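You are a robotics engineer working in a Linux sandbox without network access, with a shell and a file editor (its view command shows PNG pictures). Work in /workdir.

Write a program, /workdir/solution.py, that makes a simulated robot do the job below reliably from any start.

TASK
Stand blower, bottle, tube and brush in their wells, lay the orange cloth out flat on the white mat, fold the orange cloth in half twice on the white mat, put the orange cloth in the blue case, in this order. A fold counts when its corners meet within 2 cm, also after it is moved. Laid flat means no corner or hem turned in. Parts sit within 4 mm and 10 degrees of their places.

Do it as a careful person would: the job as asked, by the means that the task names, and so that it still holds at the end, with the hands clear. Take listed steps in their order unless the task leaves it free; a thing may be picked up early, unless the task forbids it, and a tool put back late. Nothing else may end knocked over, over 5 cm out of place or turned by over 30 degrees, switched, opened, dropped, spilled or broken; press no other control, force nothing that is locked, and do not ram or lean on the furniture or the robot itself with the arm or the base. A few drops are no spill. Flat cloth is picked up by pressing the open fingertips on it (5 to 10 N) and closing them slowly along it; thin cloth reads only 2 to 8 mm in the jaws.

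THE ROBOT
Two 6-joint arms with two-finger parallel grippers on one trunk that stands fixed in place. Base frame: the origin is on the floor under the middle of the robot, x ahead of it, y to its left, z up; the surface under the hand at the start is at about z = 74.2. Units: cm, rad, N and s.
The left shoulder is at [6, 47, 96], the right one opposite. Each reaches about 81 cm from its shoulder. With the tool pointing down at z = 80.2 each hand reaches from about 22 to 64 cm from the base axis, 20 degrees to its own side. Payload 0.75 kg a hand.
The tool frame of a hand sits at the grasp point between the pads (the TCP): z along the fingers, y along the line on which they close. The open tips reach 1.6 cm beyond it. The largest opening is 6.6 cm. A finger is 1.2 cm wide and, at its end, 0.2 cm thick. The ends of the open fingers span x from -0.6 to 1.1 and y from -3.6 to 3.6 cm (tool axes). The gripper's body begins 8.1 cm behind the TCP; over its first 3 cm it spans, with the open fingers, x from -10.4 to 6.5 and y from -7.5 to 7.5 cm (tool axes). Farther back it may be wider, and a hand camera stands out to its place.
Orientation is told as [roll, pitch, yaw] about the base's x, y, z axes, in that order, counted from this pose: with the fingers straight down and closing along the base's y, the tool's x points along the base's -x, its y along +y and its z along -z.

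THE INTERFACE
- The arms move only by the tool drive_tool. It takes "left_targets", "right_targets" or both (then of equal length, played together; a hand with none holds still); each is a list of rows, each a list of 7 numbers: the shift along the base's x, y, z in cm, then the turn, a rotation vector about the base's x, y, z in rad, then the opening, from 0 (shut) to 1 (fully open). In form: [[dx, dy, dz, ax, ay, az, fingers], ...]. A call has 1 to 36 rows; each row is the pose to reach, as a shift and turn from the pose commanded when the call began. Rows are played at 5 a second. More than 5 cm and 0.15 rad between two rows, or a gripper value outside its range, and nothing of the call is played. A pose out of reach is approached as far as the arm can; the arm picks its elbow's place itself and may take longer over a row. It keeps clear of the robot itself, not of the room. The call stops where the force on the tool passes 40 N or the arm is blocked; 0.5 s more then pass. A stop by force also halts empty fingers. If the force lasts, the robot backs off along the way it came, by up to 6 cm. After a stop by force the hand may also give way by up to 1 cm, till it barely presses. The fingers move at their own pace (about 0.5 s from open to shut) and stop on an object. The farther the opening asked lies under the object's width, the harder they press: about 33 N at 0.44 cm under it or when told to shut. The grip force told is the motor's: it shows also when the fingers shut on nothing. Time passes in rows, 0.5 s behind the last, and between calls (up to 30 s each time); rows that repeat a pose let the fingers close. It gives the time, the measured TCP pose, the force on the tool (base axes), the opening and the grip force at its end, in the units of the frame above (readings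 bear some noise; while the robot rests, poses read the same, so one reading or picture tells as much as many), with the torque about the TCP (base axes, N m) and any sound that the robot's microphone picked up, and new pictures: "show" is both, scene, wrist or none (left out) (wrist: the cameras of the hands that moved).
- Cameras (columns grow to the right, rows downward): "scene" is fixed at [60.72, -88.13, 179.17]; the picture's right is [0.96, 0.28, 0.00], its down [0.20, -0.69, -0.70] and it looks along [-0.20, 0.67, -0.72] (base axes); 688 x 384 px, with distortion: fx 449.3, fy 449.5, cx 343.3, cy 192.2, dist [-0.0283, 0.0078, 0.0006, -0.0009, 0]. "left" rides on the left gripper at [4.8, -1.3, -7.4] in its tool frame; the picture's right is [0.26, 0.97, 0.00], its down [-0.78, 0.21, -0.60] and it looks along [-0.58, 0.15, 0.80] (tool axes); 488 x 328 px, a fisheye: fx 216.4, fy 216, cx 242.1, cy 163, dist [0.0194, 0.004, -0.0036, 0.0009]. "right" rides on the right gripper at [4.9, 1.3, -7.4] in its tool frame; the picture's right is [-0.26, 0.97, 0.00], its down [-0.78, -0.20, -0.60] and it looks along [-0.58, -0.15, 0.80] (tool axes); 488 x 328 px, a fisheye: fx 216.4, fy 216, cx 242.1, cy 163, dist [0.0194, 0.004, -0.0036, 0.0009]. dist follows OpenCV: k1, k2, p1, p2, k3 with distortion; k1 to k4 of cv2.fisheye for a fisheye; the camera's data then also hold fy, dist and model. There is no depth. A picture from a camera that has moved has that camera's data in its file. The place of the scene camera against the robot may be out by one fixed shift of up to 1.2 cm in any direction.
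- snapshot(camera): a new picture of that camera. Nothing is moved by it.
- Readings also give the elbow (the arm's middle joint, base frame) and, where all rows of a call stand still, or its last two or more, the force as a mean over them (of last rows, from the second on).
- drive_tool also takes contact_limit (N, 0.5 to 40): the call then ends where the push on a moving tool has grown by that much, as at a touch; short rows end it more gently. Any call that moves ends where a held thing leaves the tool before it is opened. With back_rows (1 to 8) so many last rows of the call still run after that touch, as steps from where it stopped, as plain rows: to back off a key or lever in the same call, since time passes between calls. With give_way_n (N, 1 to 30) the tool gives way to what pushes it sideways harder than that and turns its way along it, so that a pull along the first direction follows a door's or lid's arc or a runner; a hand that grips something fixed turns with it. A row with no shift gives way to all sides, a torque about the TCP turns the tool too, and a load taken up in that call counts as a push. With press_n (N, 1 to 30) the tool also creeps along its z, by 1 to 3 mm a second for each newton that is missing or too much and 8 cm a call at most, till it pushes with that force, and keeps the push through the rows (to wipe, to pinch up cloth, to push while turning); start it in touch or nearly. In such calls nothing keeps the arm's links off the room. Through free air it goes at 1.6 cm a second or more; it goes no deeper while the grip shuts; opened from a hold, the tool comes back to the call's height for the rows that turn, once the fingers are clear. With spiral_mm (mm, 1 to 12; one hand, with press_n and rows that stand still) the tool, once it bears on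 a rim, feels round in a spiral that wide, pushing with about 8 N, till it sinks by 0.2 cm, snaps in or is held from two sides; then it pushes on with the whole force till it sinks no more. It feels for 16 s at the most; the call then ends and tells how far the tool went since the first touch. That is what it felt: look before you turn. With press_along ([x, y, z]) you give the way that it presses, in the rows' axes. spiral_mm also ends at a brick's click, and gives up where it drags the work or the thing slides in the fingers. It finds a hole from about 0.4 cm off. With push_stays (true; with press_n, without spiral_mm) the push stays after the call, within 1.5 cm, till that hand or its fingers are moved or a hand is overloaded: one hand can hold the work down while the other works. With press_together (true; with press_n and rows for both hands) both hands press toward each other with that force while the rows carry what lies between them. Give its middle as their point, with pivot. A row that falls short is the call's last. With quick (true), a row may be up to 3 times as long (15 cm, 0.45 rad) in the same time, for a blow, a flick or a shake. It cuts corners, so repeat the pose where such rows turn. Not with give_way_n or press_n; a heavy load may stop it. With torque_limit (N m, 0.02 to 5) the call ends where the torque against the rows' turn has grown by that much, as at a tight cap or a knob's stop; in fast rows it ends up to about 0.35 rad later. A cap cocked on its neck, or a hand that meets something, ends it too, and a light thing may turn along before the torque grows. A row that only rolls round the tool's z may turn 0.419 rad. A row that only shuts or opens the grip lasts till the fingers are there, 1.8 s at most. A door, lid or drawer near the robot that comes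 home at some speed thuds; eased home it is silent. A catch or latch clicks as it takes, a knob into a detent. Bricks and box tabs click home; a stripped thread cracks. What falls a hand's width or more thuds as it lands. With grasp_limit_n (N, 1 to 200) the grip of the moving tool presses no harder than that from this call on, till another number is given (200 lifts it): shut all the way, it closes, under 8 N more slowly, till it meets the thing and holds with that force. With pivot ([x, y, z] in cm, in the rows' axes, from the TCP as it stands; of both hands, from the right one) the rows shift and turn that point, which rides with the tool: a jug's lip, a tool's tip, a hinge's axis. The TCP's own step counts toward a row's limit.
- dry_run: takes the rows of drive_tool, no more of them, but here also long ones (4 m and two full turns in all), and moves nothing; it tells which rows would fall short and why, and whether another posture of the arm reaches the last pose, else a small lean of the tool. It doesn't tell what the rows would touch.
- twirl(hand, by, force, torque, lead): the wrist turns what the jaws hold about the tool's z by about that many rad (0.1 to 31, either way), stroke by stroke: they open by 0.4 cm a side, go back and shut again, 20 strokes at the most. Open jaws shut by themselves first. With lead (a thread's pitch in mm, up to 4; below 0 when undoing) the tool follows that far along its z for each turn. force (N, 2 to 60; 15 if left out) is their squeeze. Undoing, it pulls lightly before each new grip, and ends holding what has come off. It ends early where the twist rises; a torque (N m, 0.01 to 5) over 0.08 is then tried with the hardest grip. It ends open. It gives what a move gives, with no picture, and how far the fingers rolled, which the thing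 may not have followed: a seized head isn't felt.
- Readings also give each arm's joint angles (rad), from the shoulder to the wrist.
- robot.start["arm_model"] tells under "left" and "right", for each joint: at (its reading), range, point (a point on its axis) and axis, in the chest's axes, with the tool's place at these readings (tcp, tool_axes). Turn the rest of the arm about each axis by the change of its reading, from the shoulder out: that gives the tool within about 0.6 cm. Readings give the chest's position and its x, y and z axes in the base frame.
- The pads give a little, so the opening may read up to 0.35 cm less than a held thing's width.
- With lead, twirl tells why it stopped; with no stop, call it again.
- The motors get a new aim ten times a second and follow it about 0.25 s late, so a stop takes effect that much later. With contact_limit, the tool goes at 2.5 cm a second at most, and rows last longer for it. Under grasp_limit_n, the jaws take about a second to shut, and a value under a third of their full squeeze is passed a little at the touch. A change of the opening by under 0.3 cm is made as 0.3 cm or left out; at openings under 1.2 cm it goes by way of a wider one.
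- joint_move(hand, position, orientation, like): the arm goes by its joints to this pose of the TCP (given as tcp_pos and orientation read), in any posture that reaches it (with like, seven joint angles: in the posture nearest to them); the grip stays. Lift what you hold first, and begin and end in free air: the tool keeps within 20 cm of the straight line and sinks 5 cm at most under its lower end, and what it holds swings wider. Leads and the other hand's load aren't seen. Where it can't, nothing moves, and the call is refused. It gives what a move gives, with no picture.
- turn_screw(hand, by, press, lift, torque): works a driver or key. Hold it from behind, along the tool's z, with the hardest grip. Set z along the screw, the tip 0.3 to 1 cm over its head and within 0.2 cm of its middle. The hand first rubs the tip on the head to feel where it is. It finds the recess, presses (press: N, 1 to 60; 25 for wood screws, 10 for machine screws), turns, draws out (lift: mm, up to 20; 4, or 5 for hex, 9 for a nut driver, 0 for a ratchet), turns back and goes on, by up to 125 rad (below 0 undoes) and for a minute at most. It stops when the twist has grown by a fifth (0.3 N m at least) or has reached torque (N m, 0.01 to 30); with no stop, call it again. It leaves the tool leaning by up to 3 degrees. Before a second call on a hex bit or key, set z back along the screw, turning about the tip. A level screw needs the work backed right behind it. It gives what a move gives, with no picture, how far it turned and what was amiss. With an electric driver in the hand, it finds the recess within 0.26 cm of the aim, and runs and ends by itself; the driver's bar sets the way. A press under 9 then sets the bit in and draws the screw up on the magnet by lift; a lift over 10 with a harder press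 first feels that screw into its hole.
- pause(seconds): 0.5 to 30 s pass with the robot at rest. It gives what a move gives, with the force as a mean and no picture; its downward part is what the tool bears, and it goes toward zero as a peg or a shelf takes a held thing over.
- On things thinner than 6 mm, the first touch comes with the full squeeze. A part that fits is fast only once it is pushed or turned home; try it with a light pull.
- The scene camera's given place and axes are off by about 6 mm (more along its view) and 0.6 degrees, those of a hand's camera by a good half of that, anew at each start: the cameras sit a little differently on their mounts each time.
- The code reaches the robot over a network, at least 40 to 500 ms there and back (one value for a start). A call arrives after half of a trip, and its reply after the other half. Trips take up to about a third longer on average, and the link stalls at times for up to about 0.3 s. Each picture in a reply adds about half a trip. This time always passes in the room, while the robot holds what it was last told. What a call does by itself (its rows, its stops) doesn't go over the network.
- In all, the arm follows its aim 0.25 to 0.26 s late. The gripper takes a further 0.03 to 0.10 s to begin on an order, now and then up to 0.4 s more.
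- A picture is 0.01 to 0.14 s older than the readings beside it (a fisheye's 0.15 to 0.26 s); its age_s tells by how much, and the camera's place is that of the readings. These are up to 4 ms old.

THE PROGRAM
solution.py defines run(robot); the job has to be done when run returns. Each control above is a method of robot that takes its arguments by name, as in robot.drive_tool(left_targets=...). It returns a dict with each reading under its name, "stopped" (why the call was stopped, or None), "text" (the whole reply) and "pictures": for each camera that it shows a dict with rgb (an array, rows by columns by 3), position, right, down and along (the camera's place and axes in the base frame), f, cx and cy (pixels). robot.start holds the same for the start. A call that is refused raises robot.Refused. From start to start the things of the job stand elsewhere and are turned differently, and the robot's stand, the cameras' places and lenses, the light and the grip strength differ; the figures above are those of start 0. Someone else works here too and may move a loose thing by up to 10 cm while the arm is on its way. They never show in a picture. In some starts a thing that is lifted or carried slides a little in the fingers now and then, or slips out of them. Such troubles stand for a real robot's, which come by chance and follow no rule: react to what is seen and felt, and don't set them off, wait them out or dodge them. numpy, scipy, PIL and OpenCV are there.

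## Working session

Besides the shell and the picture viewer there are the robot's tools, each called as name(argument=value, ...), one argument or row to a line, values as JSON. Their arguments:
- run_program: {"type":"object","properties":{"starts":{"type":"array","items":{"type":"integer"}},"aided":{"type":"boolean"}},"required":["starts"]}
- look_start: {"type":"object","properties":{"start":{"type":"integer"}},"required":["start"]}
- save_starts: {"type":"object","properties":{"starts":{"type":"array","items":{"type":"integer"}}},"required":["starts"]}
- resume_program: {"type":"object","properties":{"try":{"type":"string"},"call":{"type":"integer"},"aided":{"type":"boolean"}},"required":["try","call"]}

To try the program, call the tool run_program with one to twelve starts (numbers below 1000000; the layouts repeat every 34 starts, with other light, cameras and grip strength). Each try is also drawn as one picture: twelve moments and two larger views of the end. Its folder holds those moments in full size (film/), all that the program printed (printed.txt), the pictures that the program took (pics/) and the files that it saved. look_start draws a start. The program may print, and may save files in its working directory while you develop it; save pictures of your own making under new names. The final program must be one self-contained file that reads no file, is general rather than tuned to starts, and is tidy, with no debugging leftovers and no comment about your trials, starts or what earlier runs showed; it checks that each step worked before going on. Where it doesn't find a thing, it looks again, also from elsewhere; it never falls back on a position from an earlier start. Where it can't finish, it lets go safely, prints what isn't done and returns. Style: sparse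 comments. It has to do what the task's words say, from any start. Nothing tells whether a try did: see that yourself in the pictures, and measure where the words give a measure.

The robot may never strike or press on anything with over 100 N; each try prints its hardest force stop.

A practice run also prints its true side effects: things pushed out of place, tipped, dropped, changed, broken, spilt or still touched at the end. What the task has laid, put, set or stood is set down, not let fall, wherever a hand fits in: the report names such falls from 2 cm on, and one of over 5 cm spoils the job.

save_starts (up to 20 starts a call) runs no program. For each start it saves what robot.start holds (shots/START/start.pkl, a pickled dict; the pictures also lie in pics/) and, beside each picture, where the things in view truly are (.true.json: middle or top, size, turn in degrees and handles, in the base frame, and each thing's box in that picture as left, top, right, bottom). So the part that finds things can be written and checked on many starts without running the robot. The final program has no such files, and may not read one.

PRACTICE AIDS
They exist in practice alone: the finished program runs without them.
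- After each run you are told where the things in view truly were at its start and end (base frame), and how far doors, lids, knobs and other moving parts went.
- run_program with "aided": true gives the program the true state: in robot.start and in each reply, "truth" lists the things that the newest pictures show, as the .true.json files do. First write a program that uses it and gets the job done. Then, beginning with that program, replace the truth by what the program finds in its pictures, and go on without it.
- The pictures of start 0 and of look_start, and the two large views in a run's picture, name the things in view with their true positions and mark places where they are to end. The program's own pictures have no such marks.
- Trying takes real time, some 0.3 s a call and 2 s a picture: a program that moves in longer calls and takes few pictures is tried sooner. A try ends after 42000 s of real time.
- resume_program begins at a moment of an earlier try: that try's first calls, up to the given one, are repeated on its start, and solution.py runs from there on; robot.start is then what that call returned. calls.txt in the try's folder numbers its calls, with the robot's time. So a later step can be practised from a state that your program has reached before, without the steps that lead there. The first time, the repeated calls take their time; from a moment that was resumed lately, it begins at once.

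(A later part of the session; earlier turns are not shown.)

```bash
cd /workdir && ls && wc -l src/*.py && cat build.sh && cat src/a_core.py
```

```text
build.sh
cal1.pkl
cal1.py
cal13.pkl
cal2.py
cam0.py
dev.py
e1.py
e10.py
e11.py
e12.py
e13.py
e2.py
e3.py
e4.py
e5.py
e6.py
e7.py
e8.py
e9.py
kin0.py
lib.py
pics
runs
shots
show.sh
solution.py
src
start0
t.py
t2.py
v
  621 src/a_core.py
   90 src/b_survey.py
  208 src/c_things.py
  354 src/d_items.py
   48 src/f_cloth.py
 1321 total
#!/bin/bash
# usage: build.sh [experiment.py]
cd /workdir
if [ -n "$1" ]; then cat src/[a-y]_*.py dev.py "$1" > solution.py; else cat src/[a-z]_*.py | grep -v "#D$" > solution.py; fi
cat src/[a-y]_*.py dev.py > lib.py
python3 -c "import ast;ast.parse(open('solution.py').read())"
"""Packs a cleaning kit: four items into their wells, then a cloth, spread and folded twice, into the case."""
import copy
import itertools

import cv2
import numpy as np
from scipy import ndimage, optimize
from scipy.spatial.transform import Rotation

TABLE_Z, MAT_Z = 74.0, 74.2
MAT_HALF = 19.5
NEAR_EDGE, FAR_WALL, SIDE_WALL = -23.5, 31.5, 61.5  # the table's bounds, from the middle of the mat
UP = np.array([0.0, 0.0, 1.0])
TOOL_DOWN = np.diag([-1.0, 1.0, -1.0])
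JOINTS = [0, 1, 3, 4, 5, 6]
FULL_OPEN = 6.6
HAND_LENGTH, EASY_REACH = 21.6, 57.5
TIP = np.array([0.26, 0.0, 1.6])


class Trouble(Exception):
    """A step that cannot be done."""


class OutOfReach(Trouble):
    pass


# ---------------------------------------------------------------- geometry

def rot(vector):
    return cv2.Rodrigues(np.asarray(vector, float))[0]


def rotvec(matrix):
    return Rotation.from_matrix(matrix).as_rotvec()


def orthonormal(matrix):
    u, _, v = np.linalg.svd(np.asarray(matrix, float))
    return u @ v


def norm(v):
    return np.linalg.norm(v, axis=-1)


def unit(v):
    v = np.asarray(v, float)
    return v / (norm(v)[..., None] + 1e-12)


def at_height(xy, z):
    xy = np.asarray(xy, float)
    return np.concatenate([xy[..., :2], np.broadcast_to(z, xy.shape[:-1])[..., None]], -1)


def heading(angle):
    return np.array([np.cos(angle), np.sin(angle), 0.0])


def bearing(v):
    return np.arctan2(v[1], v[0])


def wrap(angle, period=2 * np.pi):
    return (angle + period / 2) % period - period / 2


def attitude(yaw, tilt=0.0, roll=0.0):
    """Fingers down, swung by tilt towards the bearing yaw, then rolled about their own axis."""
    return rot(UP * yaw) @ rot([0, -tilt, 0]) @ rot(UP * roll) @ TOOL_DOWN


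def sample(image, uv):
    uv = np.asarray(uv, np.float32)
    flat = uv.reshape(-1, 1, 2) if uv.ndim != 3 else uv
    out = cv2.remap(image, flat, None, cv2.INTER_LINEAR, borderValue=(np.nan,) * 4)
    return out.reshape(uv.shape[:-1] + image.shape[2:])


def peak(profile, score=None):
    """Sub-sample place and height of each row's maximum."""
    score = np.nan_to_num(profile if score is None else score)
    rows = np.arange(len(profile))
    j = np.clip(score.argmax(1), 1, profile.shape[1] - 2)
    a, b, c = (np.nan_to_num(profile[rows, j + k]) for k in (-1, 0, 1))
    shift = np.clip(0.5 * (a - c) / np.minimum(a - 2 * b + c, -1e-6), -1, 1)
    return j + shift, np.where((b >= a) & (b >= c), score[rows, j], 0)


# ---------------------------------------------------------------- cameras

BLACK, WHITE, GREEN, TEAL, YELLOW, ORANGE, RED, BLUE = range(8)
# each colour as it is lit plainly, with a sheen, and in shade
PALETTE = np.array([[(32, 32, 32)] * 3, [(130, 130, 130)] * 3, [(82, 116, 95), (82, 116, 95), (40, 58, 46)],
                    [(35, 105, 102), (110, 152, 150), (32, 58, 56)], [(137, 115, 29), (190, 172, 100), (70, 58, 18)],
                    [(165, 88, 38), (190, 125, 85), (80, 42, 18)], [(100, 38, 32), (150, 90, 84), (55, 24, 21)],
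                    [(70, 105, 155), (110, 135, 170), (25, 45, 75)]], np.float32)


def tint(rgb):
    level = rgb.mean(-1, keepdims=True)
    return np.concatenate([(rgb - level) / (3 * level + 12), 0.08 * np.log(np.clip(level, 32, 130))], -1)


def likeness(rgb):
    """How much each pixel is of each colour of the palette."""
    tints = tint(PALETTE).reshape(-1, 4)
    score = (tint(rgb) @ tints.T - 0.5 * norm(tints) ** 2) / 0.03**2
    score = np.exp(score.reshape(rgb.shape[:-1] + PALETTE.shape[:2]).max(-1) - score.max(-1, keepdims=True))
    return score / score.sum(-1, keepdims=True)


class View:
    """A picture with the pose of its camera."""

    def __init__(self, picture):
        self.rgb = picture["rgb"]
        self.p = np.array(picture["position"], float)
        self.R = orthonormal(np.array([picture["right"], picture["down"], picture["along"]]).T)
        self.f = np.array([picture["f"], picture.get("fy", picture["f"])])
        self.c = np.array([picture["cx"], picture["cy"]])
        self.dist = np.r_[picture.get("dist", []), np.zeros(5)]
        self.fisheye = picture.get("model") == "fisheye"
        self.white = np.ones(3)
        self.hidden = None

    def placed(self, p, R):
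        view = copy.copy(self)
        view.p, view.R = p, R
        return view

    def project(self, points):
        X = (np.asarray(points, float) - self.p) @ self.R
        k = self.dist
        if self.fisheye:
            r = np.hypot(X[..., 0], X[..., 1]) + 1e-9
            t = np.minimum(np.arctan2(r, X[..., 2]), 1.6)
            bent = t * (1 + t**2 * (k[0] + t**2 * (k[1] + t**2 * (k[2] + t**2 * k[3]))))
            return X[..., :2] * (bent / r)[..., None] * self.f + self.c
        depth = np.maximum(X[..., 2], 1.0)
        x, y = np.clip(X[..., 0] / depth, -2, 2), np.clip(X[..., 1] / depth, -2, 2)
        r2 = x * x + y * y
        s = 1 + r2 * (k[0] + r2 * (k[1] + r2 * k[4]))
        return np.stack([x * s + 2 * k[2] * x * y + k[3] * (r2 + 2 * x * x),
                         y * s + k[2] * (r2 + 2 * y * y) + 2 * k[3] * x * y], -1) * self.f + self.c

    def rays(self, uv):
        m = (np.asarray(uv, float) - self.c) / self.f
        k = self.dist
        if self.fisheye:
            t = r = norm(m) + 1e-9
            for _ in range(5):
                t = r / (1 + t**2 * (k[0] + t**2 * (k[1] + t**2 * (k[2] + t**2 * k[3]))))
            return np.concatenate([m * (np.sin(t) / r)[..., None], np.cos(t)[..., None]], -1) @ self.R.T
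        x, y = m[..., 0], m[..., 1]
        for _ in range(5):
            r2 = x * x + y * y
            s = 1 + r2 * (k[0] + r2 * (k[1] + r2 * k[4]))
            x, y = ((m[..., 0] - 2 * k[2] * x * y - k[3] * (r2 + 2 * x * x)) / s,
                    (m[..., 1] - k[2] * (r2 + 2 * y * y) - 2 * k[3] * x * y) / s)
        return unit(np.stack([x, y, np.ones_like(x)], -1)) @ self.R.T

    def on_plane(self, uv, z):
        ray = self.rays(uv)
        return self.p + ray * ((z - self.p[2]) / np.minimum(ray[..., 2], -1e-3))[..., None]

    def colours(self, blur=0.7):
        rgb = cv2.GaussianBlur(self.rgb.astype(np.float32), (0, 0), blur) / self.white.astype(np.float32)
        if self.hidden is not None:
            rgb[self.hidden] = np.nan
        return rgb

    def across(self, points, tangents, reach):
        """Pixel strips that cross an outline from its left to its right."""
        uv = self.project(points)
        t = unit(self.project(points + 0.02 * unit(tangents)) - uv)
        normal = np.c_[-t[:, 1], t[:, 0]]
        steps = np.arange(-reach, reach + 0.1, 0.5)
        return uv, normal, steps, uv[:, None] + normal[:, None] * steps[None, :, None]

    def edges(self, points, outward, colours, reach):
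        """Looks near these points for where their colours end; gives which were found, the pixels and normals."""
        uv, normal, steps, strips = self.across(points, np.cross(outward, points - self.p), reach + 4)
        rgb = sample(self.colours(0.5), strips)
        change = norm(rgb[:, 10:-6] - rgb[:, 6:-10])
        ends = (change > 7) & (change >= ndimage.maximum_filter1d(change, 3))
        if colours is not None:
            inner, outer = rgb[:, 4:-12] + 4, rgb[:, 12:-4] + 4
            brighter = np.log(inner.mean(-1) / outer.mean(-1)) * np.where(colours == BLACK, -1, 1)[:, None]
            richer = ((tint(inner) - tint(outer))[..., :3] * unit(tint(PALETTE[colours, :1])[..., :3])).sum(-1)
            ends &= np.where(colours[:, None] <= WHITE, brighter > 0.12, richer > 0.02)
        j, height = peak(change, np.where(ends, np.sqrt(change) * (1 - 0.05 * np.abs(steps[8:-8])), 0))
        return height > 0, uv + normal * (steps[8] + 0.5 * j)[:, None], normal


def greenness(rgb):
    return (rgb[..., 1] - rgb[..., 0]) / (rgb.sum(-1) + 20)


class Grid:
    """A top view of a level plane; rows run along x and columns along y."""

    def __init__(self, centre, half, step):
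        half = np.broadcast_to(half, 2)
        self.step = step
        self.origin = np.asarray(centre[:2], float) - half
        self.shape = tuple(int(round(2 * h / step)) + 1 for h in half)
        self.xy = self.origin + step * np.stack(np.indices(self.shape), -1)

    def draw(self, view, image, z):
        return sample(image, view.project(at_height(self.xy, z)))

    def cell(self, xy):
        return (np.asarray(xy)[..., :2] - self.origin) / self.step


# ---------------------------------------------------------------- the mat as a landmark

class Mat:
    def __init__(self, centre, yaw):
        self.centre, self.yaw = at_height(centre, MAT_Z), yaw
        self.R = rot(UP * yaw)
        along = np.arange(-17, 17.1)
        sides = [heading(yaw + k * np.pi / 2) for k in range(4)]
        self.edge = np.vstack([self.centre + MAT_HALF * n + np.outer(along, np.cross(n, UP)) for n in sides])
        self.tangent = np.repeat([np.cross(n, UP) for n in sides], len(along), 0)

    def point(self, x, y, z=0.0):
        return self.centre + self.R @ np.array([x, y, z], float)

    def local(self, points):
        return (at_height(points, MAT_Z) - self.centre) @ self.R[:, :2]

    def ground(self, points):
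        return np.where(np.abs(self.local(points)).max(-1) < MAT_HALF, MAT_Z, TABLE_Z)

    def on_table(self, points, margin=0.0):
        x, y = np.moveaxis(self.local(points), -1, 0)
        return (x > NEAR_EDGE + margin) & (x < FAR_WALL - margin) & (np.abs(y) < SIDE_WALL - margin)

    @classmethod
    def find(cls, views):
        """The best match of a white square in a green surround, or None."""
        grid = Grid((48, 0), (50, 60), 0.5)
        evidence = np.zeros((2,) + grid.shape, np.float32)
        for view in views:
            top = np.nan_to_num(grid.draw(view, view.colours(), MAT_Z))
            green = (greenness(top) > 0.075) & (top[..., 1] > top[..., 2])
            white = ~green & (top.min(-1) > 0.7 * top.max(-1)) & (top.min(-1) > 0.62 * np.percentile(top.min(-1), 95))
            evidence += np.array([white, green]) * (1.0 if view.fisheye else 2.0)
        offsets = Grid((0, 0), 30, 0.5).xy
        best = (0.0, None, None)
        for yaw in np.radians(np.arange(-44, 46, 2)):
            reach = np.abs(offsets @ rot(UP * yaw)[:2, :2]).max(-1)
            inner = ((reach > MAT_HALF - 4) & (reach < MAT_HALF)).astype(np.float32)
            outer = ((reach > MAT_HALF) & (reach < MAT_HALF + 3)).astype(np.float32)
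            sums = [cv2.filter2D(evidence[0] - evidence[1], -1, k / k.sum(), borderType=cv2.BORDER_CONSTANT)
                    for k in (inner, -outer)]
            score = np.minimum(sums[0], -sums[1]) + 0.5 * (sums[0] - sums[1])
            i = np.unravel_index(score.argmax(), score.shape)
            if score[i] > best[0]:
                best = (score[i], grid.xy[i], yaw)
        return cls(best[1], best[2]) if best[0] > 0.5 else None

    def edges_in(self, view, reach):
        """Edge points of the mat, the pixels where they show, and the edge normals there."""
        uv, normal, steps, strips = view.across(self.edge, self.tangent, reach + 4)
        rgb = sample(view.colours(), strips)
        red, green = rgb[..., 0], greenness(rgb)
        fits = ((green[:, :-12] - green[:, 12:] > 0.05) & (green[:, :-12] > 0.07) & (np.abs(green[:, 12:]) < 0.07)
                & (red[:, 12:] > 1.5 * red[:, :-12]) & (red[:, :-12] > 15) & (rgb[:, :-12, 1] > rgb[:, :-12, 2]))
        rise = red[:, 8:-4] - red[:, 4:-8]
        j, height = peak(rise, np.where(fits, rise, 0))
        found = height > 8
        return self.edge[found], (uv + normal * (steps[6] + 0.5 * j)[:, None])[found], normal[found]

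    def white_in(self, view):
        inside = self.centre + 0.85 * (self.edge - self.centre)
        rgb = sample(view.rgb.astype(np.float32), view.project(inside))
        rgb = rgb[(rgb.min(-1) > 70) & (rgb.min(-1) > 0.7 * rgb.max(-1)) & (rgb.max(-1) < 250)]
        return rgb / rgb.mean(-1, keepdims=True)


def finger_outline():
    """Points and tangents on the outline of the open fingertips, in tool axes."""
    runs = (([-0.22, 3.33, 1.59], [0.74, 3.33, 1.59], np.linspace(0.25, 0.75, 6), -1),
            ([-0.22, 3.33, 1.59], [-0.574, 3.425, 0.59], np.linspace(0.3, 3, 10), 1),
            ([0.74, 3.586, 1.59], [0.947, 4.005, 0.59], np.linspace(0.3, 2.5, 10), -1))
    points, tangents = [], []
    for side in (-1, 1):
        for a, b, steps, sense in runs:
            a, b = np.multiply(a, [1, side, 1]), np.multiply(b, [1, side, 1])
            points += [a + (b - a) * t for t in steps]
            tangents += [(b - a) * sense * side] * len(steps)
    return np.array(points), np.array(tangents)


# ---------------------------------------------------------------- one arm

class Arm:
    """Kinematics, calibration and motion of one arm. Poses are true TCP poses unless named nominal."""

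    # joint zeros, base shift, base tilt, link lengths, camera shift, camera turn, tool shift
    PRIOR = np.r_[0.04, 0.015, 0.015, [0.04] * 3, 2.0, 2.0, 0.6, [0.01] * 2, [0.2] * 2, [0.5] * 3, [0.006] * 3, [0.05] * 3]
    FRICTION = np.array([2.5, 17.5, 8.0, 2.0, 4.5, 3.0]) / 1000

    def __init__(self, rig, name):
        self.rig, self.name = rig, name
        self.side = 1 if name == "left" else -1
        start = rig.reading
        model = start["arm_model"][name]
        chest, axes = np.array(start["chest position"]), orthonormal(np.array(start["chest axes"]).T)
        self.q0 = np.array(model["at"])[JOINTS]
        self.limits = np.array(model["range"])[JOINTS]
        self.points = chest + np.array(model["point"])[JOINTS] @ axes.T
        self.axes = unit(np.array(model["axis"])[JOINTS]) @ axes.T
        self.p0, self.R0 = chest + axes @ model["tcp"], axes @ orthonormal(np.array(model["tool_axes"]).T)
        self.shoulder = self.points[1]
        self.errors = np.zeros(len(self.PRIOR))
        self.play = np.zeros(6)
        self.grip = 1.0
        self.white = np.ones(3)
        self.hidden = None
        self.mount = None
        self.sightings = []
        self.finger_edges = None

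    # -- model

    @property
    def q(self):
        return np.array(self.rig.reading[self.name + "_joint angles"])[JOINTS]

    @property
    def opening(self):
        return self.rig.reading[self.name + "_opening"]

    @property
    def pose(self):
        return self.forward(self.q)[:2]

    @property
    def tip(self):
        p, R = self.pose
        return p + R @ TIP

    @property
    def slope(self):
        return self.pose[1][2, 1]

    @property
    def force(self):
        return np.array(self.rig.reading[self.name + "_contact_force"])

    def forward(self, q, errors=None):
        """TCP, tool axes, and the points and axes of the joints."""
        e = self.errors if errors is None else errors
        R = rot([e[9], e[10], 0])
        t = self.shoulder - R @ self.shoulder + e[6:9]
        points, axes = np.empty((6, 3)), np.empty((6, 3))
        for i in range(6):
            if i in (2, 3):
                t = t + R @ unit(self.points[i] - self.points[i - 1]) * e[9 + i]
            points[i], axes[i] = R @ self.points[i] + t, R @ self.axes[i]
            R = R @ rot(self.axes[i] * (q[i] + e[i] - self.q0[i]))
            t = points[i] - R @ self.points[i]
        return R @ (self.p0 + self.R0 @ e[19:22]) + t, R @ self.R0, points, axes

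    def nominal(self, q):
        return self.forward(q, np.zeros_like(self.errors))[:2]

    def inverse(self, p, R, q=None):
        """Joint readings for a pose, well inside the joints' ranges, or None."""
        if q is None:
            yaw = bearing(p - 20 * R[:, 2] - self.shoulder)
            roll = rotvec(attitude(yaw).T @ R)[2]
            q = np.array([-self.side * yaw, 0.3, 1.3, 0, 1.2, roll * np.sign(self.axes[5] @ self.R0[:, 2])])
        low, high = self.limits[:, 0] + 0.08, self.limits[:, 1] - 0.08
        low[2] = 0.45
        for _ in range(25):
            now, turn, points, axes = self.forward(q)
            miss = np.r_[p - now, 20 * rotvec(R @ turn.T)]
            if np.abs(miss).max() < 0.005:
                return q
            J = np.vstack([np.cross(axes, now - points).T, 20 * axes.T])
            step = np.linalg.solve(J.T @ J + 0.05 * np.eye(6), J.T @ miss)
            q = np.clip(q + step * min(1, 0.5 / np.abs(step).max()), low, high)
        return None

    def leaning(self, tip, closing, leans):
        """The first of these leans (level vectors, rad) that leaves the arm an easy reach, else the best."""
        tilts = norm(leans)[:, None]
        along = unit(leans) * np.sin(tilts) - UP * np.cos(tilts)
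        reach = norm(tip - HAND_LENGTH * along - self.shoulder - self.errors[6:9])
        best = np.argmin(np.maximum(reach, EASY_REACH))
        z = along[best]
        y = unit(np.cross(z, heading(closing + np.pi / 2)))
        R = np.array([np.cross(y, z), y, z]).T
        return (tip - R @ TIP, R), reach[best]

    def hand(self, tip, closing, lean=np.zeros(3)):
        """A pose with the fingertips at tip and tool y along the bearing closing, leaning out as far as the reach needs."""
        outward = heading(bearing(tip - self.shoulder))
        return self.leaning(tip, closing, lean + np.outer(np.linspace(0, 1.3, 200), outward))[0]

    def level_hand(self, tip, closing, lean=np.zeros(3)):
        """As hand, but with both fingertips at one height; None where no such pose reaches."""
        across = heading(closing + np.pi / 2)
        outward = across * np.sign(across @ (tip - self.shoulder))
        pose, reach = self.leaning(tip, closing, np.outer(np.arange(lean @ outward, 0.76, 0.02), outward))
        return pose if reach < EASY_REACH + 0.8 else None

    def reach(self, pose):
        """How far the wrist lies from the shoulder."""
        p, R = pose
        return norm(p + R @ TIP - HAND_LENGTH * R[:, 2] - self.shoulder - self.errors[6:9])

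    def reaches(self, *poses):
        """Whether these poses keep the elbow and the wrist bent."""
        return all(self.reach(pose) < EASY_REACH + 0.8 and (q := self.inverse(*pose)) is not None and q[4] > 0.17 for pose in poses)

    def camera(self, p, R, errors=None):
        e = self.errors if errors is None else errors
        return p + R @ (self.mount[0] + e[13:16]), R @ rot(e[16:19]) @ self.mount[1]

    def view(self, reading):
        view = View(reading["pictures"][self.name])
        view.q = np.array(reading[self.name + "_joint angles"])[JOINTS]
        view.opening = reading[self.name + "_opening"]
        view.white = self.white
        view.hidden = self.hidden if view.opening > FULL_OPEN - 0.15 else None
        p, R = self.nominal(view.q)
        if self.mount is None:
            self.mount = R.T @ (view.p - p), R.T @ view.R
        # the camera's given place is finer than the joint readings
        _, _, points, axes = self.forward(view.q, np.zeros_like(self.errors))
        J = np.vstack([np.cross(axes, view.p - points).T, 20 * axes.T])
        miss = np.r_[view.p - p - R @ self.mount[0], 20 * rotvec(view.R @ (R @ self.mount[1]).T)]
        view.q = view.q + np.linalg.solve(J.T @ J + 25 * np.eye(6), J.T @ miss)
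        return self.corrected(view)

    def corrected(self, view, errors=None):
        tool = self.forward(view.q, errors)[:2]
        view = view.placed(*self.camera(*tool, errors))
        view.tool = tool
        return view

    # -- calibration

    def fit(self, scale):
        def misses(e):
            parts = [e / self.PRIOR * scale]
            for view, (points, pixels, normal) in self.sightings:
                parts.append(0.5 * ((self.corrected(view, e).project(points) - pixels) * normal).sum(1))
            if self.finger_edges:
                view, points, pixels, normal = self.finger_edges
                seen = view.placed(*self.camera(np.zeros(3), np.eye(3), e)).project(points)
                parts.append(0.7 * ((seen - pixels) * normal).sum(1))
            return np.concatenate(parts)

        for _ in range(3):
            r = misses(self.errors)
            J = np.array([misses(self.errors + d) - r for d in np.diag(self.PRIOR * 0.01)]).T / 0.01
            weight = 1 / (1 + (r / scale) ** 2)
            weight[:len(self.PRIOR)] = 1
            self.errors = self.errors - self.PRIOR * np.linalg.solve(J.T * weight @ J, J.T * weight @ r)
        return np.median(np.abs(r[len(self.PRIOR):])) * 2

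    def calibrate(self, views, mat):
        """Fits the arm's errors to the mat's edges and the outline of the fingers; gives the miss in pixels."""
        backdrop = np.percentile([view.rgb.mean(-1) for view in views], 80, axis=0).astype(np.float32)
        backdrop = cv2.GaussianBlur(backdrop, (0, 0), 0.7)
        outline, tangents = finger_outline()
        for reach in (45, 25, 12, 5, 3):
            self.sightings = [(view, mat.edges_in(self.corrected(view), reach)) for view in views]
            if reach < 30:
                in_hand = views[0].placed(*self.camera(np.zeros(3), np.eye(3)))
                uv, normal, steps, strips = in_hand.across(outline, tangents, reach + 1)
                grey = sample(backdrop, strips)
                j, height = peak(grey[:, 4:] - grey[:, :-4])
                found = height > 8
                pixels = uv + normal * (steps[2] + 0.5 * j)[:, None]
                self.finger_edges = views[0], outline[found], pixels[found], normal[found]
            miss = self.fit(reach / 10)
        blobs = ndimage.label(backdrop < 0.4 * np.percentile(backdrop, 90))[0]
        rim = np.r_[blobs[-1], blobs[:, 0], blobs[:, -1]]
        self.hidden = ndimage.binary_dilation(ndimage.binary_fill_holes(np.isin(blobs, rim[rim > 0])), iterations=3)
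        whites = np.vstack([mat.white_in(self.corrected(view)) for view in views])
        if len(whites) > 20:
            self.white = np.median(whites, 0)
        return miss if sum(len(s[1][0]) for s in self.sightings) > 150 else np.inf

    # -- motion

    def lead(self, q, play):
        """How far the joints must be told past q to get there against sag and friction."""
        _, _, points, _ = self.forward(q)
        arm = norm((0.45 * points[2] + 0.55 * points[5] - self.shoulder)[:2])
        return q + self.FRICTION * play - np.array([0, 0.0006 * arm, 0, 0, 0, 0])

    def rows(self, poses, grips, gain=1.0):
        """Rows of drive_tool that take the true tool through these poses."""
        q, play = self.q, self.play
        p0, R0 = self.nominal(self.lead(q, play))
        rows, last = [], np.zeros(6)
        for (p, R), grip in zip(poses, grips):
            ahead = self.inverse(p, R, q)
            if ahead is None:
                raise OutOfReach(f"the {self.name} hand cannot reach {np.round(p)}")
            play = np.clip(play + (ahead - q) / np.maximum(0.15 * self.FRICTION, 0.001), -1, 1)
            q = ahead
            p, R = self.nominal(self.lead(q, self.play + gain * (play - self.play)))
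            step = np.r_[p - p0, rotvec(R @ R0.T)] - last
            last = last + step / max(1, norm(step[:3]) / 4.9, norm(step[3:]) / 0.145)
            rows.append([*map(float, last), float(grip)])
        return rows, self.play + gain * (play - self.play)


class Rig:
    """The robot: both arms, their cameras and the scene camera."""

    def __init__(self, robot):
        self.robot = robot
        self.reading = robot.start
        self.left, self.right = Arm(self, "left"), Arm(self, "right")
        self.arms = self.left, self.right
        self.scene_pose = None
        self.scene_white = np.ones(3)

    def call(self, tool, **arguments):
        try:
            reply = getattr(self.robot, tool)(**arguments)
        except self.robot.Refused as refusal:
            raise Trouble(f"{tool} was refused: {refusal}") from refusal
        self.reading = {**self.reading, **reply}
        return reply

    def look(self, arm):
        return arm.view({**self.reading, **self.call("snapshot", camera=arm.name)})

    def scene(self, reply=None):
        view = View((reply or self.call("snapshot", camera="scene"))["pictures"]["scene"])
        view.white = self.scene_white
        return view.placed(*self.scene_pose) if self.scene_pose else view

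    def follow(self, paths, grips=None, rest=1, gain=1.0, **options):
        """Plays equally long lists of poses, one for each arm; gives the reason for a stop, if any."""
        grips = grips or {}
        paths = {arm: list(path) + [path[-1]] * rest for arm, path in paths.items()}
        count = len(next(iter(paths.values())))
        openings = {arm: np.r_[np.linspace(arm.grip, grips.get(arm, arm.grip), count - rest + 1)[1:],
                               [grips.get(arm, arm.grip)] * rest] for arm in paths}
        for arm, path in paths.items():
            if count > 36:
                arm.rows(path, openings[arm])
        for part in np.array_split(np.arange(count), -(-count // 36)):
            plans = {arm: arm.rows([path[i] for i in part], openings[arm][part], gain) for arm, path in paths.items()}
            reply = self.call("drive_tool", **{arm.name + "_targets": plan[0] for arm, plan in plans.items()}, **options)
            for arm, (_, play) in plans.items():
                arm.play, arm.grip = play, openings[arm][part[-1]]
            if reply["stopped"]:
                return reply["stopped"]
        return None

    def move(self, routes, grips=None, step=2.5, rest=1, **options):
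        """Moves each arm along straight lines through its list of poses, all in step."""
        routes = {arm: [arm.pose] + list(route) for arm, route in routes.items()}
        paths = {arm: [] for arm in routes}
        for leg in range(len(next(iter(routes.values()))) - 1):
            legs = {arm: (route[leg], route[leg + 1]) for arm, route in routes.items()}
            count = max(max(norm(b[0] - a[0]) / step, norm(rotvec(b[1] @ a[1].T)) / min(0.09, 0.06 * step))
                        for a, b in legs.values())
            for arm, (a, b) in legs.items():
                turn = rotvec(b[1] @ a[1].T)
                paths[arm] += [(a[0] + s * (b[0] - a[0]), rot(s * turn) @ a[1])
                               for s in np.linspace(0, 1, int(count) + 2)[1:]]
        return self.follow(paths, grips, rest, **options)

    def trace(self, routes, grips=None, step=2.0, rest=1, leans=None, **options):
        """Moves the fingertips through lists of (point, bearing of closing), all in step."""
        nodes, leans = {}, {**dict.fromkeys(routes, np.zeros(3)), **(leans or {})}
        for arm, route in routes.items():
            closing = route[0][1] + wrap(bearing(arm.pose[1][:, 1]) - route[0][1])
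            nodes[arm] = np.array([[*arm.tip, closing]] + [[*point, angle] for point, angle in route])
        misfit = {arm: rotvec(arm.pose[1] @ arm.hand(n[0, :3], n[0, 3], leans[arm])[1].T) for arm, n in nodes.items()}
        rows = np.max([np.maximum(norm(np.diff(n[:, :3], axis=0)) / step, np.abs(np.diff(n[:, 3])) / 0.09)
                       for n in nodes.values()], axis=0)
        rows[0] = max(rows[0], max(norm(m) for m in misfit.values()) / 0.08, 1)
        marks = np.r_[0, np.cumsum(rows)]
        times = np.linspace(0, marks[-1], int(marks[-1]) + 2)[1:]
        paths = {arm: [] for arm in routes}
        for arm, n in nodes.items():
            for time in times:
                node = np.array([np.interp(time, marks, column) for column in n.T])
                R = rot(misfit[arm] * max(0, 1 - time / marks[1])) @ arm.hand(node[:3], node[3], leans[arm])[1]
                paths[arm].append((node[:3] - R @ TIP, R))
        return self.follow(paths, grips, rest, **options)

    def go(self, arm, *poses, grip=None, **options):
        return self.move({arm: poses}, None if grip is None else {arm: grip}, **options)

    def settle(self, goals, tolerance=0.12, tries=4):
        """Corrects what friction left of a move."""
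        for _ in range(tries):
            off = {arm: [goal] for arm, goal in goals.items() if norm(goal[0] - arm.pose[0]) > tolerance}
            if not off:
                return
            before = {arm: arm.q for arm in off}
            self.follow(off, gain=0.85)
            for arm, q in before.items():
                arm.play = np.where(np.abs(arm.q - q) > 0.0015, np.sign(arm.q - q), 0.9 * arm.play)

    def fingers(self, grips, rows=2, **options):
        """Sets the openings and leaves the arms as they are."""
        targets = {arm.name + "_targets": [[0.0] * 6 + [float(g)] for g in np.r_[np.linspace(arm.grip, grip, rows + 1)[1:], grip]]
                   for arm, grip in grips.items()}
        for arm, grip in grips.items():
            arm.grip = grip
        return self.call("drive_tool", **targets, **options)
```

```bash
cd /workdir && cat src/b_survey.py
```

```text
# ---------------------------------------------------------------- getting to know the workplace

class Cell(Rig):
    """The robot in its workplace, with everything measured against the mat."""

    def __init__(self, robot):
        super().__init__(robot)
        self.mat = None

    def home(self, arm):
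        p = arm.shoulder + np.array([25.0, -9.0 * arm.side, 6.0])
        return p, attitude(bearing(p - arm.shoulder))

    def park(self, *arms):
        routes = {}
        for arm in arms:
            p, R = arm.pose
            routes[arm] = [(at_height(p, max(p[2], 92.0)), R), self.home(arm)]
        self.move(routes, step=3.5)

    def radial(self, arm, p, tilt=0.0, roll=0.0):
        return np.asarray(p, float), attitude(bearing(p - arm.shoulder), tilt, roll)

    def find_mat(self):
        start = self.robot.start
        views = [self.scene(start)] + [arm.view(start) for arm in self.arms]
        for lean in (0.0, 0.3, None):
            self.mat = Mat.find(views)
            if self.mat:
                return
            if lean is None:
                raise Trouble("the white mat is not to be seen")
            for arm in self.arms:
                self.go(arm, (self.home(arm)[0] + 6 * UP, attitude(-arm.side * (0.9 - 2 * lean), lean)))
                views.append(self.look(arm))
            views.append(self.scene())

    def calibration_views(self, arm, plan):
        views = []
        for reach, turn, z, tilt, roll in plan:
            yaw = bearing(self.mat.centre - arm.shoulder) + arm.side * turn
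            pose = at_height(arm.shoulder + reach * heading(yaw), z), attitude(yaw, tilt, arm.side * roll)
            try:
                self.go(arm, pose, step=3.5, rest=2)
            except OutOfReach:
                continue
            views.append(self.look(arm))
        return views

    def calibrate(self):
        self.find_mat()
        plans = ([(32, 0.0, 101, 0.05, 0.0), (40, 0.45, 101, -0.25, -1.1), (50, 0.35, 99, 0.0, -1.0), (50, 0.0, 100, -0.3, 0.0),
                  (47, -0.2, 96, 0.0, 0.9), (40, -0.15, 94, 0.4, 0.6), (46, 0.0, 108, 0.35, -0.4)],
                 [(36, 0.2, 104, 0.0, -0.4), (52, 0.1, 97, -0.2, -0.5), (44, -0.1, 99, 0.1, 0.5), (36, -0.1, 96, 0.2, 0.2)])
        self.park(*self.arms)
        for arm in self.arms:
            views = []
            for plan in plans:
                views += self.calibration_views(arm, plan)
                if views and arm.calibrate(views, self.mat) < 0.45:
                    break
            else:
                raise Trouble(f"the {arm.name} camera does not make out the mat")
            if arm is self.left:
                self.mat = Mat(self.mat.centre[:2] - arm.errors[6:8], self.mat.yaw)
                arm.errors[6:8] = 0
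                arm.calibrate(views, self.mat)
            self.park(arm)
        self.calibrate_scene()

    def calibrate_scene(self):
        given = self.scene()
        prior = np.r_[[1.5] * 3, [0.015] * 3]
        x = np.zeros(6)

        def moved(x):
            return given.placed(given.p + x[:3], rot(x[3:]) @ given.R)

        for reach in (14, 6, 3):
            points, pixels, normal = self.mat.edges_in(moved(x), reach)
            x = optimize.least_squares(
                lambda x: np.r_[((moved(x).project(points) - pixels) * normal).sum(1), 0.5 * x / prior],
                x, x_scale=prior, loss="soft_l1", f_scale=reach / 8).x
        view = moved(x)
        self.scene_pose = view.p, view.R
        whites = self.mat.white_in(view)
        if len(whites) > 20:
            self.scene_white = np.median(whites, 0)
```

```bash
cd /workdir && cat src/c_things.py
```

```text
# ---------------------------------------------------------------- the items and the case

def axes_about(axis):
    x = unit(np.cross(axis, [0.6, 0.8, 0.01] if abs(axis[2]) > 0.7 else UP))
    return np.array([x, np.cross(axis, x), axis]).T


class Item:
    """A round thing, told by its coloured parts with their radii at some heights. The first part named is its mark."""

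    def __init__(self, name, parts, hold, squeeze):
        self.name, self.hold, self.squeeze = name, hold, squeeze
        self.mark = parts[0][0], np.mean([h for h, _ in parts[0][1]])
        self.parts = sorted(parts, key=lambda part: part[1][0][0])
        self.heights, self.radii = np.vstack([outline for _, outline in self.parts]).T
        self.top, self.width = self.heights[-1], 2 * self.radii.max()
        self.foot, self.axis = None, UP

    @property
    def upright(self):
        return self.axis[2] > 0.9

    def radius(self, h):
        return np.interp(h, self.heights, self.radii, left=-1, right=-1)

    def colour(self, h):
        index = np.searchsorted([outline[-1][0] for _, outline in self.parts[:-1]], h)
        return np.array([colour for colour, _ in self.parts])[index]

    def spheres(self):
        h = np.linspace(0.5, self.top - 0.4, 11)
        return np.c_[self.foot + np.outer(h, self.axis), self.radius(h)]

    def shown(self, points, eye):
        """The colour that the eye meets towards each point, -1 where it misses; in the item's own axes."""
        march = points[:, None] + unit(points - eye)[:, None] * np.arange(-9, 6, 0.04)[:, None]
        inside = norm(march[..., :2]) < self.radius(march[..., 2])
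        return np.where(inside.any(1), self.colour(march[np.arange(len(points)), inside.argmax(1), 2]), -1)

    def outline(self, eye):
        """Points where a colour ends as the eye sees it, the way out of that colour, and the colour."""
        h = np.tile(np.arange(0.15, self.top - 0.1, 0.3), 2)
        r, slope = self.radius(h), (self.radius(h + 0.04) - self.radius(h - 0.04)) / 0.08
        cosine = (r + slope * (eye[2] - h)) / norm(eye[:2])
        angle = bearing(eye) + np.repeat([1, -1], len(h) // 2) * np.arccos(np.clip(cosine, -1, 1))
        radial = np.c_[np.cos(angle), np.sin(angle), 0 * h]
        points, outward = [r[:, None] * radial + np.outer(h, UP)], [unit(radial - np.outer(slope, UP))]
        for h, r in sorted(set(zip(self.heights, self.radii))):
            angle = np.arange(0, 2 * np.pi, 0.3 / r)
            radial = np.c_[np.cos(angle), np.sin(angle), 0 * angle]
            ring = r * radial + h * UP
            out = unit(np.cross(np.cross(UP, radial), ring - eye))
            points, outward = points + [ring, ring], outward + [out, -out]
        points, outward = np.vstack(points), np.vstack(outward)
        inner, outer = self.shown(points - 0.04 * outward, eye), self.shown(points + 0.04 * outward, eye)
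        keep = (inner >= 0) & (inner != outer) & ((inner != WHITE) | (outer < 0))
        return points[keep], outward[keep], inner[keep]

    def guess(self, view, mat, axes):
        """The foot and axis at which the picture's colours suit the item best, or None."""
        like = np.nan_to_num(likeness(view.colours()))
        colour, height = self.mark
        rise = height if axes[0][2] > 0.9 else self.width / 2 + 0.8 * self.radius(height)
        marks = view.on_plane(np.argwhere(like[..., colour] > 0.6)[:, ::-1], TABLE_Z + 0.1 + rise)
        marks = marks[mat.on_table(marks)]
        if len(marks) < 6:
            return None
        marks = marks[np.unique(np.round(marks / 0.3), axis=0, return_index=True)[1]]
        best = (0.3, None)
        for axis in axes:
            side = unit(np.cross(axis, marks - view.p))[:, None]
            front = np.cross(axis, side)
            feet, scores = marks - height * axis - self.radius(height) * front[:, 0], []
            for colour, outline in self.parts:
                h = np.linspace(outline[0][0], outline[-1][0], 6)[1:-1]
                middle, r = feet[:, None] + np.outer(h, axis), self.radius(h)[:, None]
                inner, *flanks = (np.nan_to_num(sample(like[..., colour], view.project(middle + shift))).mean(1)
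                                  for shift in (r * front, (r + 0.6) * side, -(r + 0.6) * side))
                if colour != WHITE:
                    scores.append(inner * (1 - 0.45 * np.sum(flanks, 0)) + 0.05)
            score = np.exp(np.log(scores).mean(0))
            if score.max() > best[0]:
                best = score.max(), (feet[score.argmax()], axis)
        return best[1]

    def match(self, views, foot, axis, freedom, reaches=(7, 3, 1.5), squash=np.eye(3)):
        """Fits the outline within the freedom given as rows of (shift, turn); gives the shares found, foot and axis."""
        axes, pivot = squash @ axes_about(axis), foot + self.hold * axis

        def pose(x):
            step = x @ freedom
            R = rot(step[3:]) @ axes
            return pivot + step[:3] - self.hold * R[:, 2], R

        def misses(x):
            p, R = pose(x)
            return [((view.project(p + points @ R.T) - pixels) * normal).sum(1) for view, points, pixels, normal, _ in found]

        x = np.zeros(len(freedom))
        for reach in reaches:
            (p, R), found = pose(x), []
            for view in views:
                points, outward, colours = self.outline(np.linalg.solve(R, view.p - p))
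                seen, pixels, normal = view.edges(p + points @ R.T, outward @ R.T, colours, reach)
                weight = np.where(colours == WHITE, 0.3, 1.0)
                found.append((view, points[seen], pixels[seen], normal[seen], weight[seen] / weight.sum()))
            x = optimize.least_squares(lambda x: np.concatenate(misses(x) + [0.5 * x]), x, loss="cauchy", f_scale=reach / 4).x
        p, R = pose(x)
        return np.array([part[-1] @ (np.abs(miss) < 1) for part, miss in zip(found, misses(x))]), p, R[:, 2]

    def find(self, views, mat, fallen=False):
        """Looks for the item all over the pictures, with fallen also on its side; keeps its place if it is made out."""
        kinds = [([UP], 0.0, 2 * np.eye(6)[:2]),
                 ([heading(a) for a in np.arange(0, 2 * np.pi, 0.13)], self.width / 2, np.diag([2, 2, 0.2, 0.05, 0.05, 0.3]))]
        best = (0.0, None)
        for (axes, rise, freedom), view in itertools.product(kinds[:1 + fallen], views):
            guess = self.guess(view, mat, axes)
            if guess:
                shares, *place = self.match(views, at_height(guess[0], mat.ground(guess[0]) + rise), guess[1], freedom)
                if shares.max() > 0.3 and shares.sum() > best[0]:
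                    best = shares.sum(), place
        self.share = best[0]  #D
        if best[1]:
            self.foot, self.axis = best[1]
        return bool(best[1])


class Case:
    """The case, in axes whose origin is the middle of its big compartment and whose x points to the wells."""

    FLOOR, FOAM, RIM = 74.4, 76.63, 77.0
    HALF, END = 11.2, 17.7
    WELLS = {"blower": (14.6, 8.04, 2.32), "bottle": (14.6, 1.86, 1.82), "tube": (14.6, -3.63, 1.33), "brush": (14.6, -8.62, 0.93)}

    def __init__(self, x, y, yaw):
        self.place, self.yaw = np.array([x, y, yaw]), yaw
        self.centre, self.R = np.array([x, y, 0.0]), rot(UP * yaw)

    def point(self, x, y, z):
        return self.centre + self.R @ np.array([x, y, z], float)

    def local(self, points):
        return (np.asarray(points) - self.centre) @ self.R

    def well(self, item):
        return self.point(*self.WELLS[item.name][:2], self.FLOOR)

    def gap(self, points):
        """How far points lie outside the case, seen from above."""
        x, y, _ = np.moveaxis(self.local(points), -1, 0)
        return np.maximum(np.maximum(-x, np.abs(y)) - self.HALF, x - self.END) - 0.3

    @classmethod
    def guess(cls, view, mat):
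        grid = Grid(mat.point(0, -25), (36, 42), 0.4)
        like = np.nan_to_num(likeness(grid.draw(view, view.colours(), cls.FOAM))).astype(np.float32)
        blue, dark, table = like[..., BLUE], like[..., BLACK], like[..., GREEN] + like[..., WHITE]
        offsets = at_height(Grid((0, 0), 24, 0.4).xy, 0)
        best = (120.0, None)
        for yaw in mat.yaw + np.radians(np.arange(-45, 46, 2.5)):
            trial = cls(0, 0, yaw)
            gap, strip = trial.gap(offsets), trial.local(offsets)[..., 0] > cls.HALF
            masks = (gap < 0) & ~strip, (gap < 0) & strip, (gap > 0) & (gap < 3)
            score = 0.16 * sum(cv2.filter2D(seen, -1, mask.astype(np.float32), borderType=cv2.BORDER_CONSTANT)
                               for seen, mask in zip((blue - table, 0.7 * dark - table, 0.5 * table - 0.4 * blue), masks))
            if score.max() > best[0]:
                best = score.max(), cls(*grid.xy[np.unravel_index(score.argmax(), score.shape)], yaw)
        return best[1]

    def matched(self, view, names):
        """Fits the foam's edges and then the rims of the named wells; gives the share of the best rim and the case."""
        t = np.linspace(0.05, 0.95, 24)[:, None]
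        corners = np.array([(self.HALF + 0.3, -self.HALF), (self.END, -self.HALF), (self.END, self.HALF), (self.HALF + 0.3, self.HALF)])
        sides = at_height(np.roll(corners, -1, 0) - corners, 0)
        foam = np.vstack([at_height(corner, 76.8) + t * side for corner, side in zip(corners, sides)])
        foam_out = np.repeat(np.cross(unit(sides), UP), len(t), 0)
        circle = np.array([heading(a) for a in np.linspace(0, 2 * np.pi, 40, endpoint=False)])
        rims = np.vstack([np.r_[x, y, self.FOAM] + r * circle for x, y, r in map(self.WELLS.get, names)])
        case, scale = self, view.f[0] / norm(self.point(self.END, 0, self.FOAM) - view.p)
        for reach, wells in ((round(scale), False), (round(0.5 * scale), False), (3, True), (1.5, True)):
            points, outward = (rims, np.tile(circle, (len(names), 1))) if wells else (foam, foam_out)
            world, tangents = case.centre + points @ case.R.T, np.cross(UP, outward @ case.R.T)
            outward = np.cross(tangents, view.p - world)
            seen, pixels, normal = view.edges(world, outward, None if wells else np.full(len(points), BLACK), reach)

            def misses(x, start=case):
                moved = Case(*start.place + x * [1, 1, 0.05])
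                return np.r_[((view.project(moved.centre + points @ moved.R.T) - pixels) * normal).sum(1)[seen], x * [0.3, 0.3, 3 if wells else 0.3]]

            fit = optimize.least_squares(misses, np.zeros(3), loss="cauchy", f_scale=reach / 4)
            case = Case(*case.place + fit.x * [1, 1, 0.05])
        seen[seen] = np.abs(fit.fun[:-3]) < 0.6
        return seen.reshape(len(names), -1).mean(1).max(), case


def kit():
    return [
        Item("blower", [(ORANGE, [(6.6, 0.8), (7.1, 0.8), (7.6, 0.42), (10.8, 0.2)]),
                        (BLACK, [(0, 1.85), (0.5, 2.08), (1.4, 2.22), (2.5, 2.23), (3.5, 2.17), (4.5, 2.0), (5.3, 1.72), (6, 1.32), (6.6, 0.8)])], 3.4, 4),
        Item("bottle", [(TEAL, [(3, 1.75), (5.8, 1.75)]), (WHITE, [(0, 1.62), (0.15, 1.75), (3, 1.75)]),
                        (WHITE, [(5.8, 1.75), (6.9, 1.75), (7.4, 1.4), (7.8, 0.96)]), (TEAL, [(7.8, 0.96), (8.95, 0.96)]),
                        (WHITE, [(8.95, 0.73), (10.2, 0.73)])], 5.4, 15),
        Item("tube", [(YELLOW, [(0, 1.1), (0.15, 1.24), (7.2, 1.25)]), (WHITE, [(7.2, 1.3), (8.35, 1.3)])], 5.4, 12),
        Item("brush", [(RED, [(0, 0.77), (5.9, 0.77)]), (WHITE, [(5.9, 0.68), (7.1, 0.65)]),
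                       (BLACK, [(7.1, 0.6), (9.2, 0.82)])], 4.9, 12),
    ]
```

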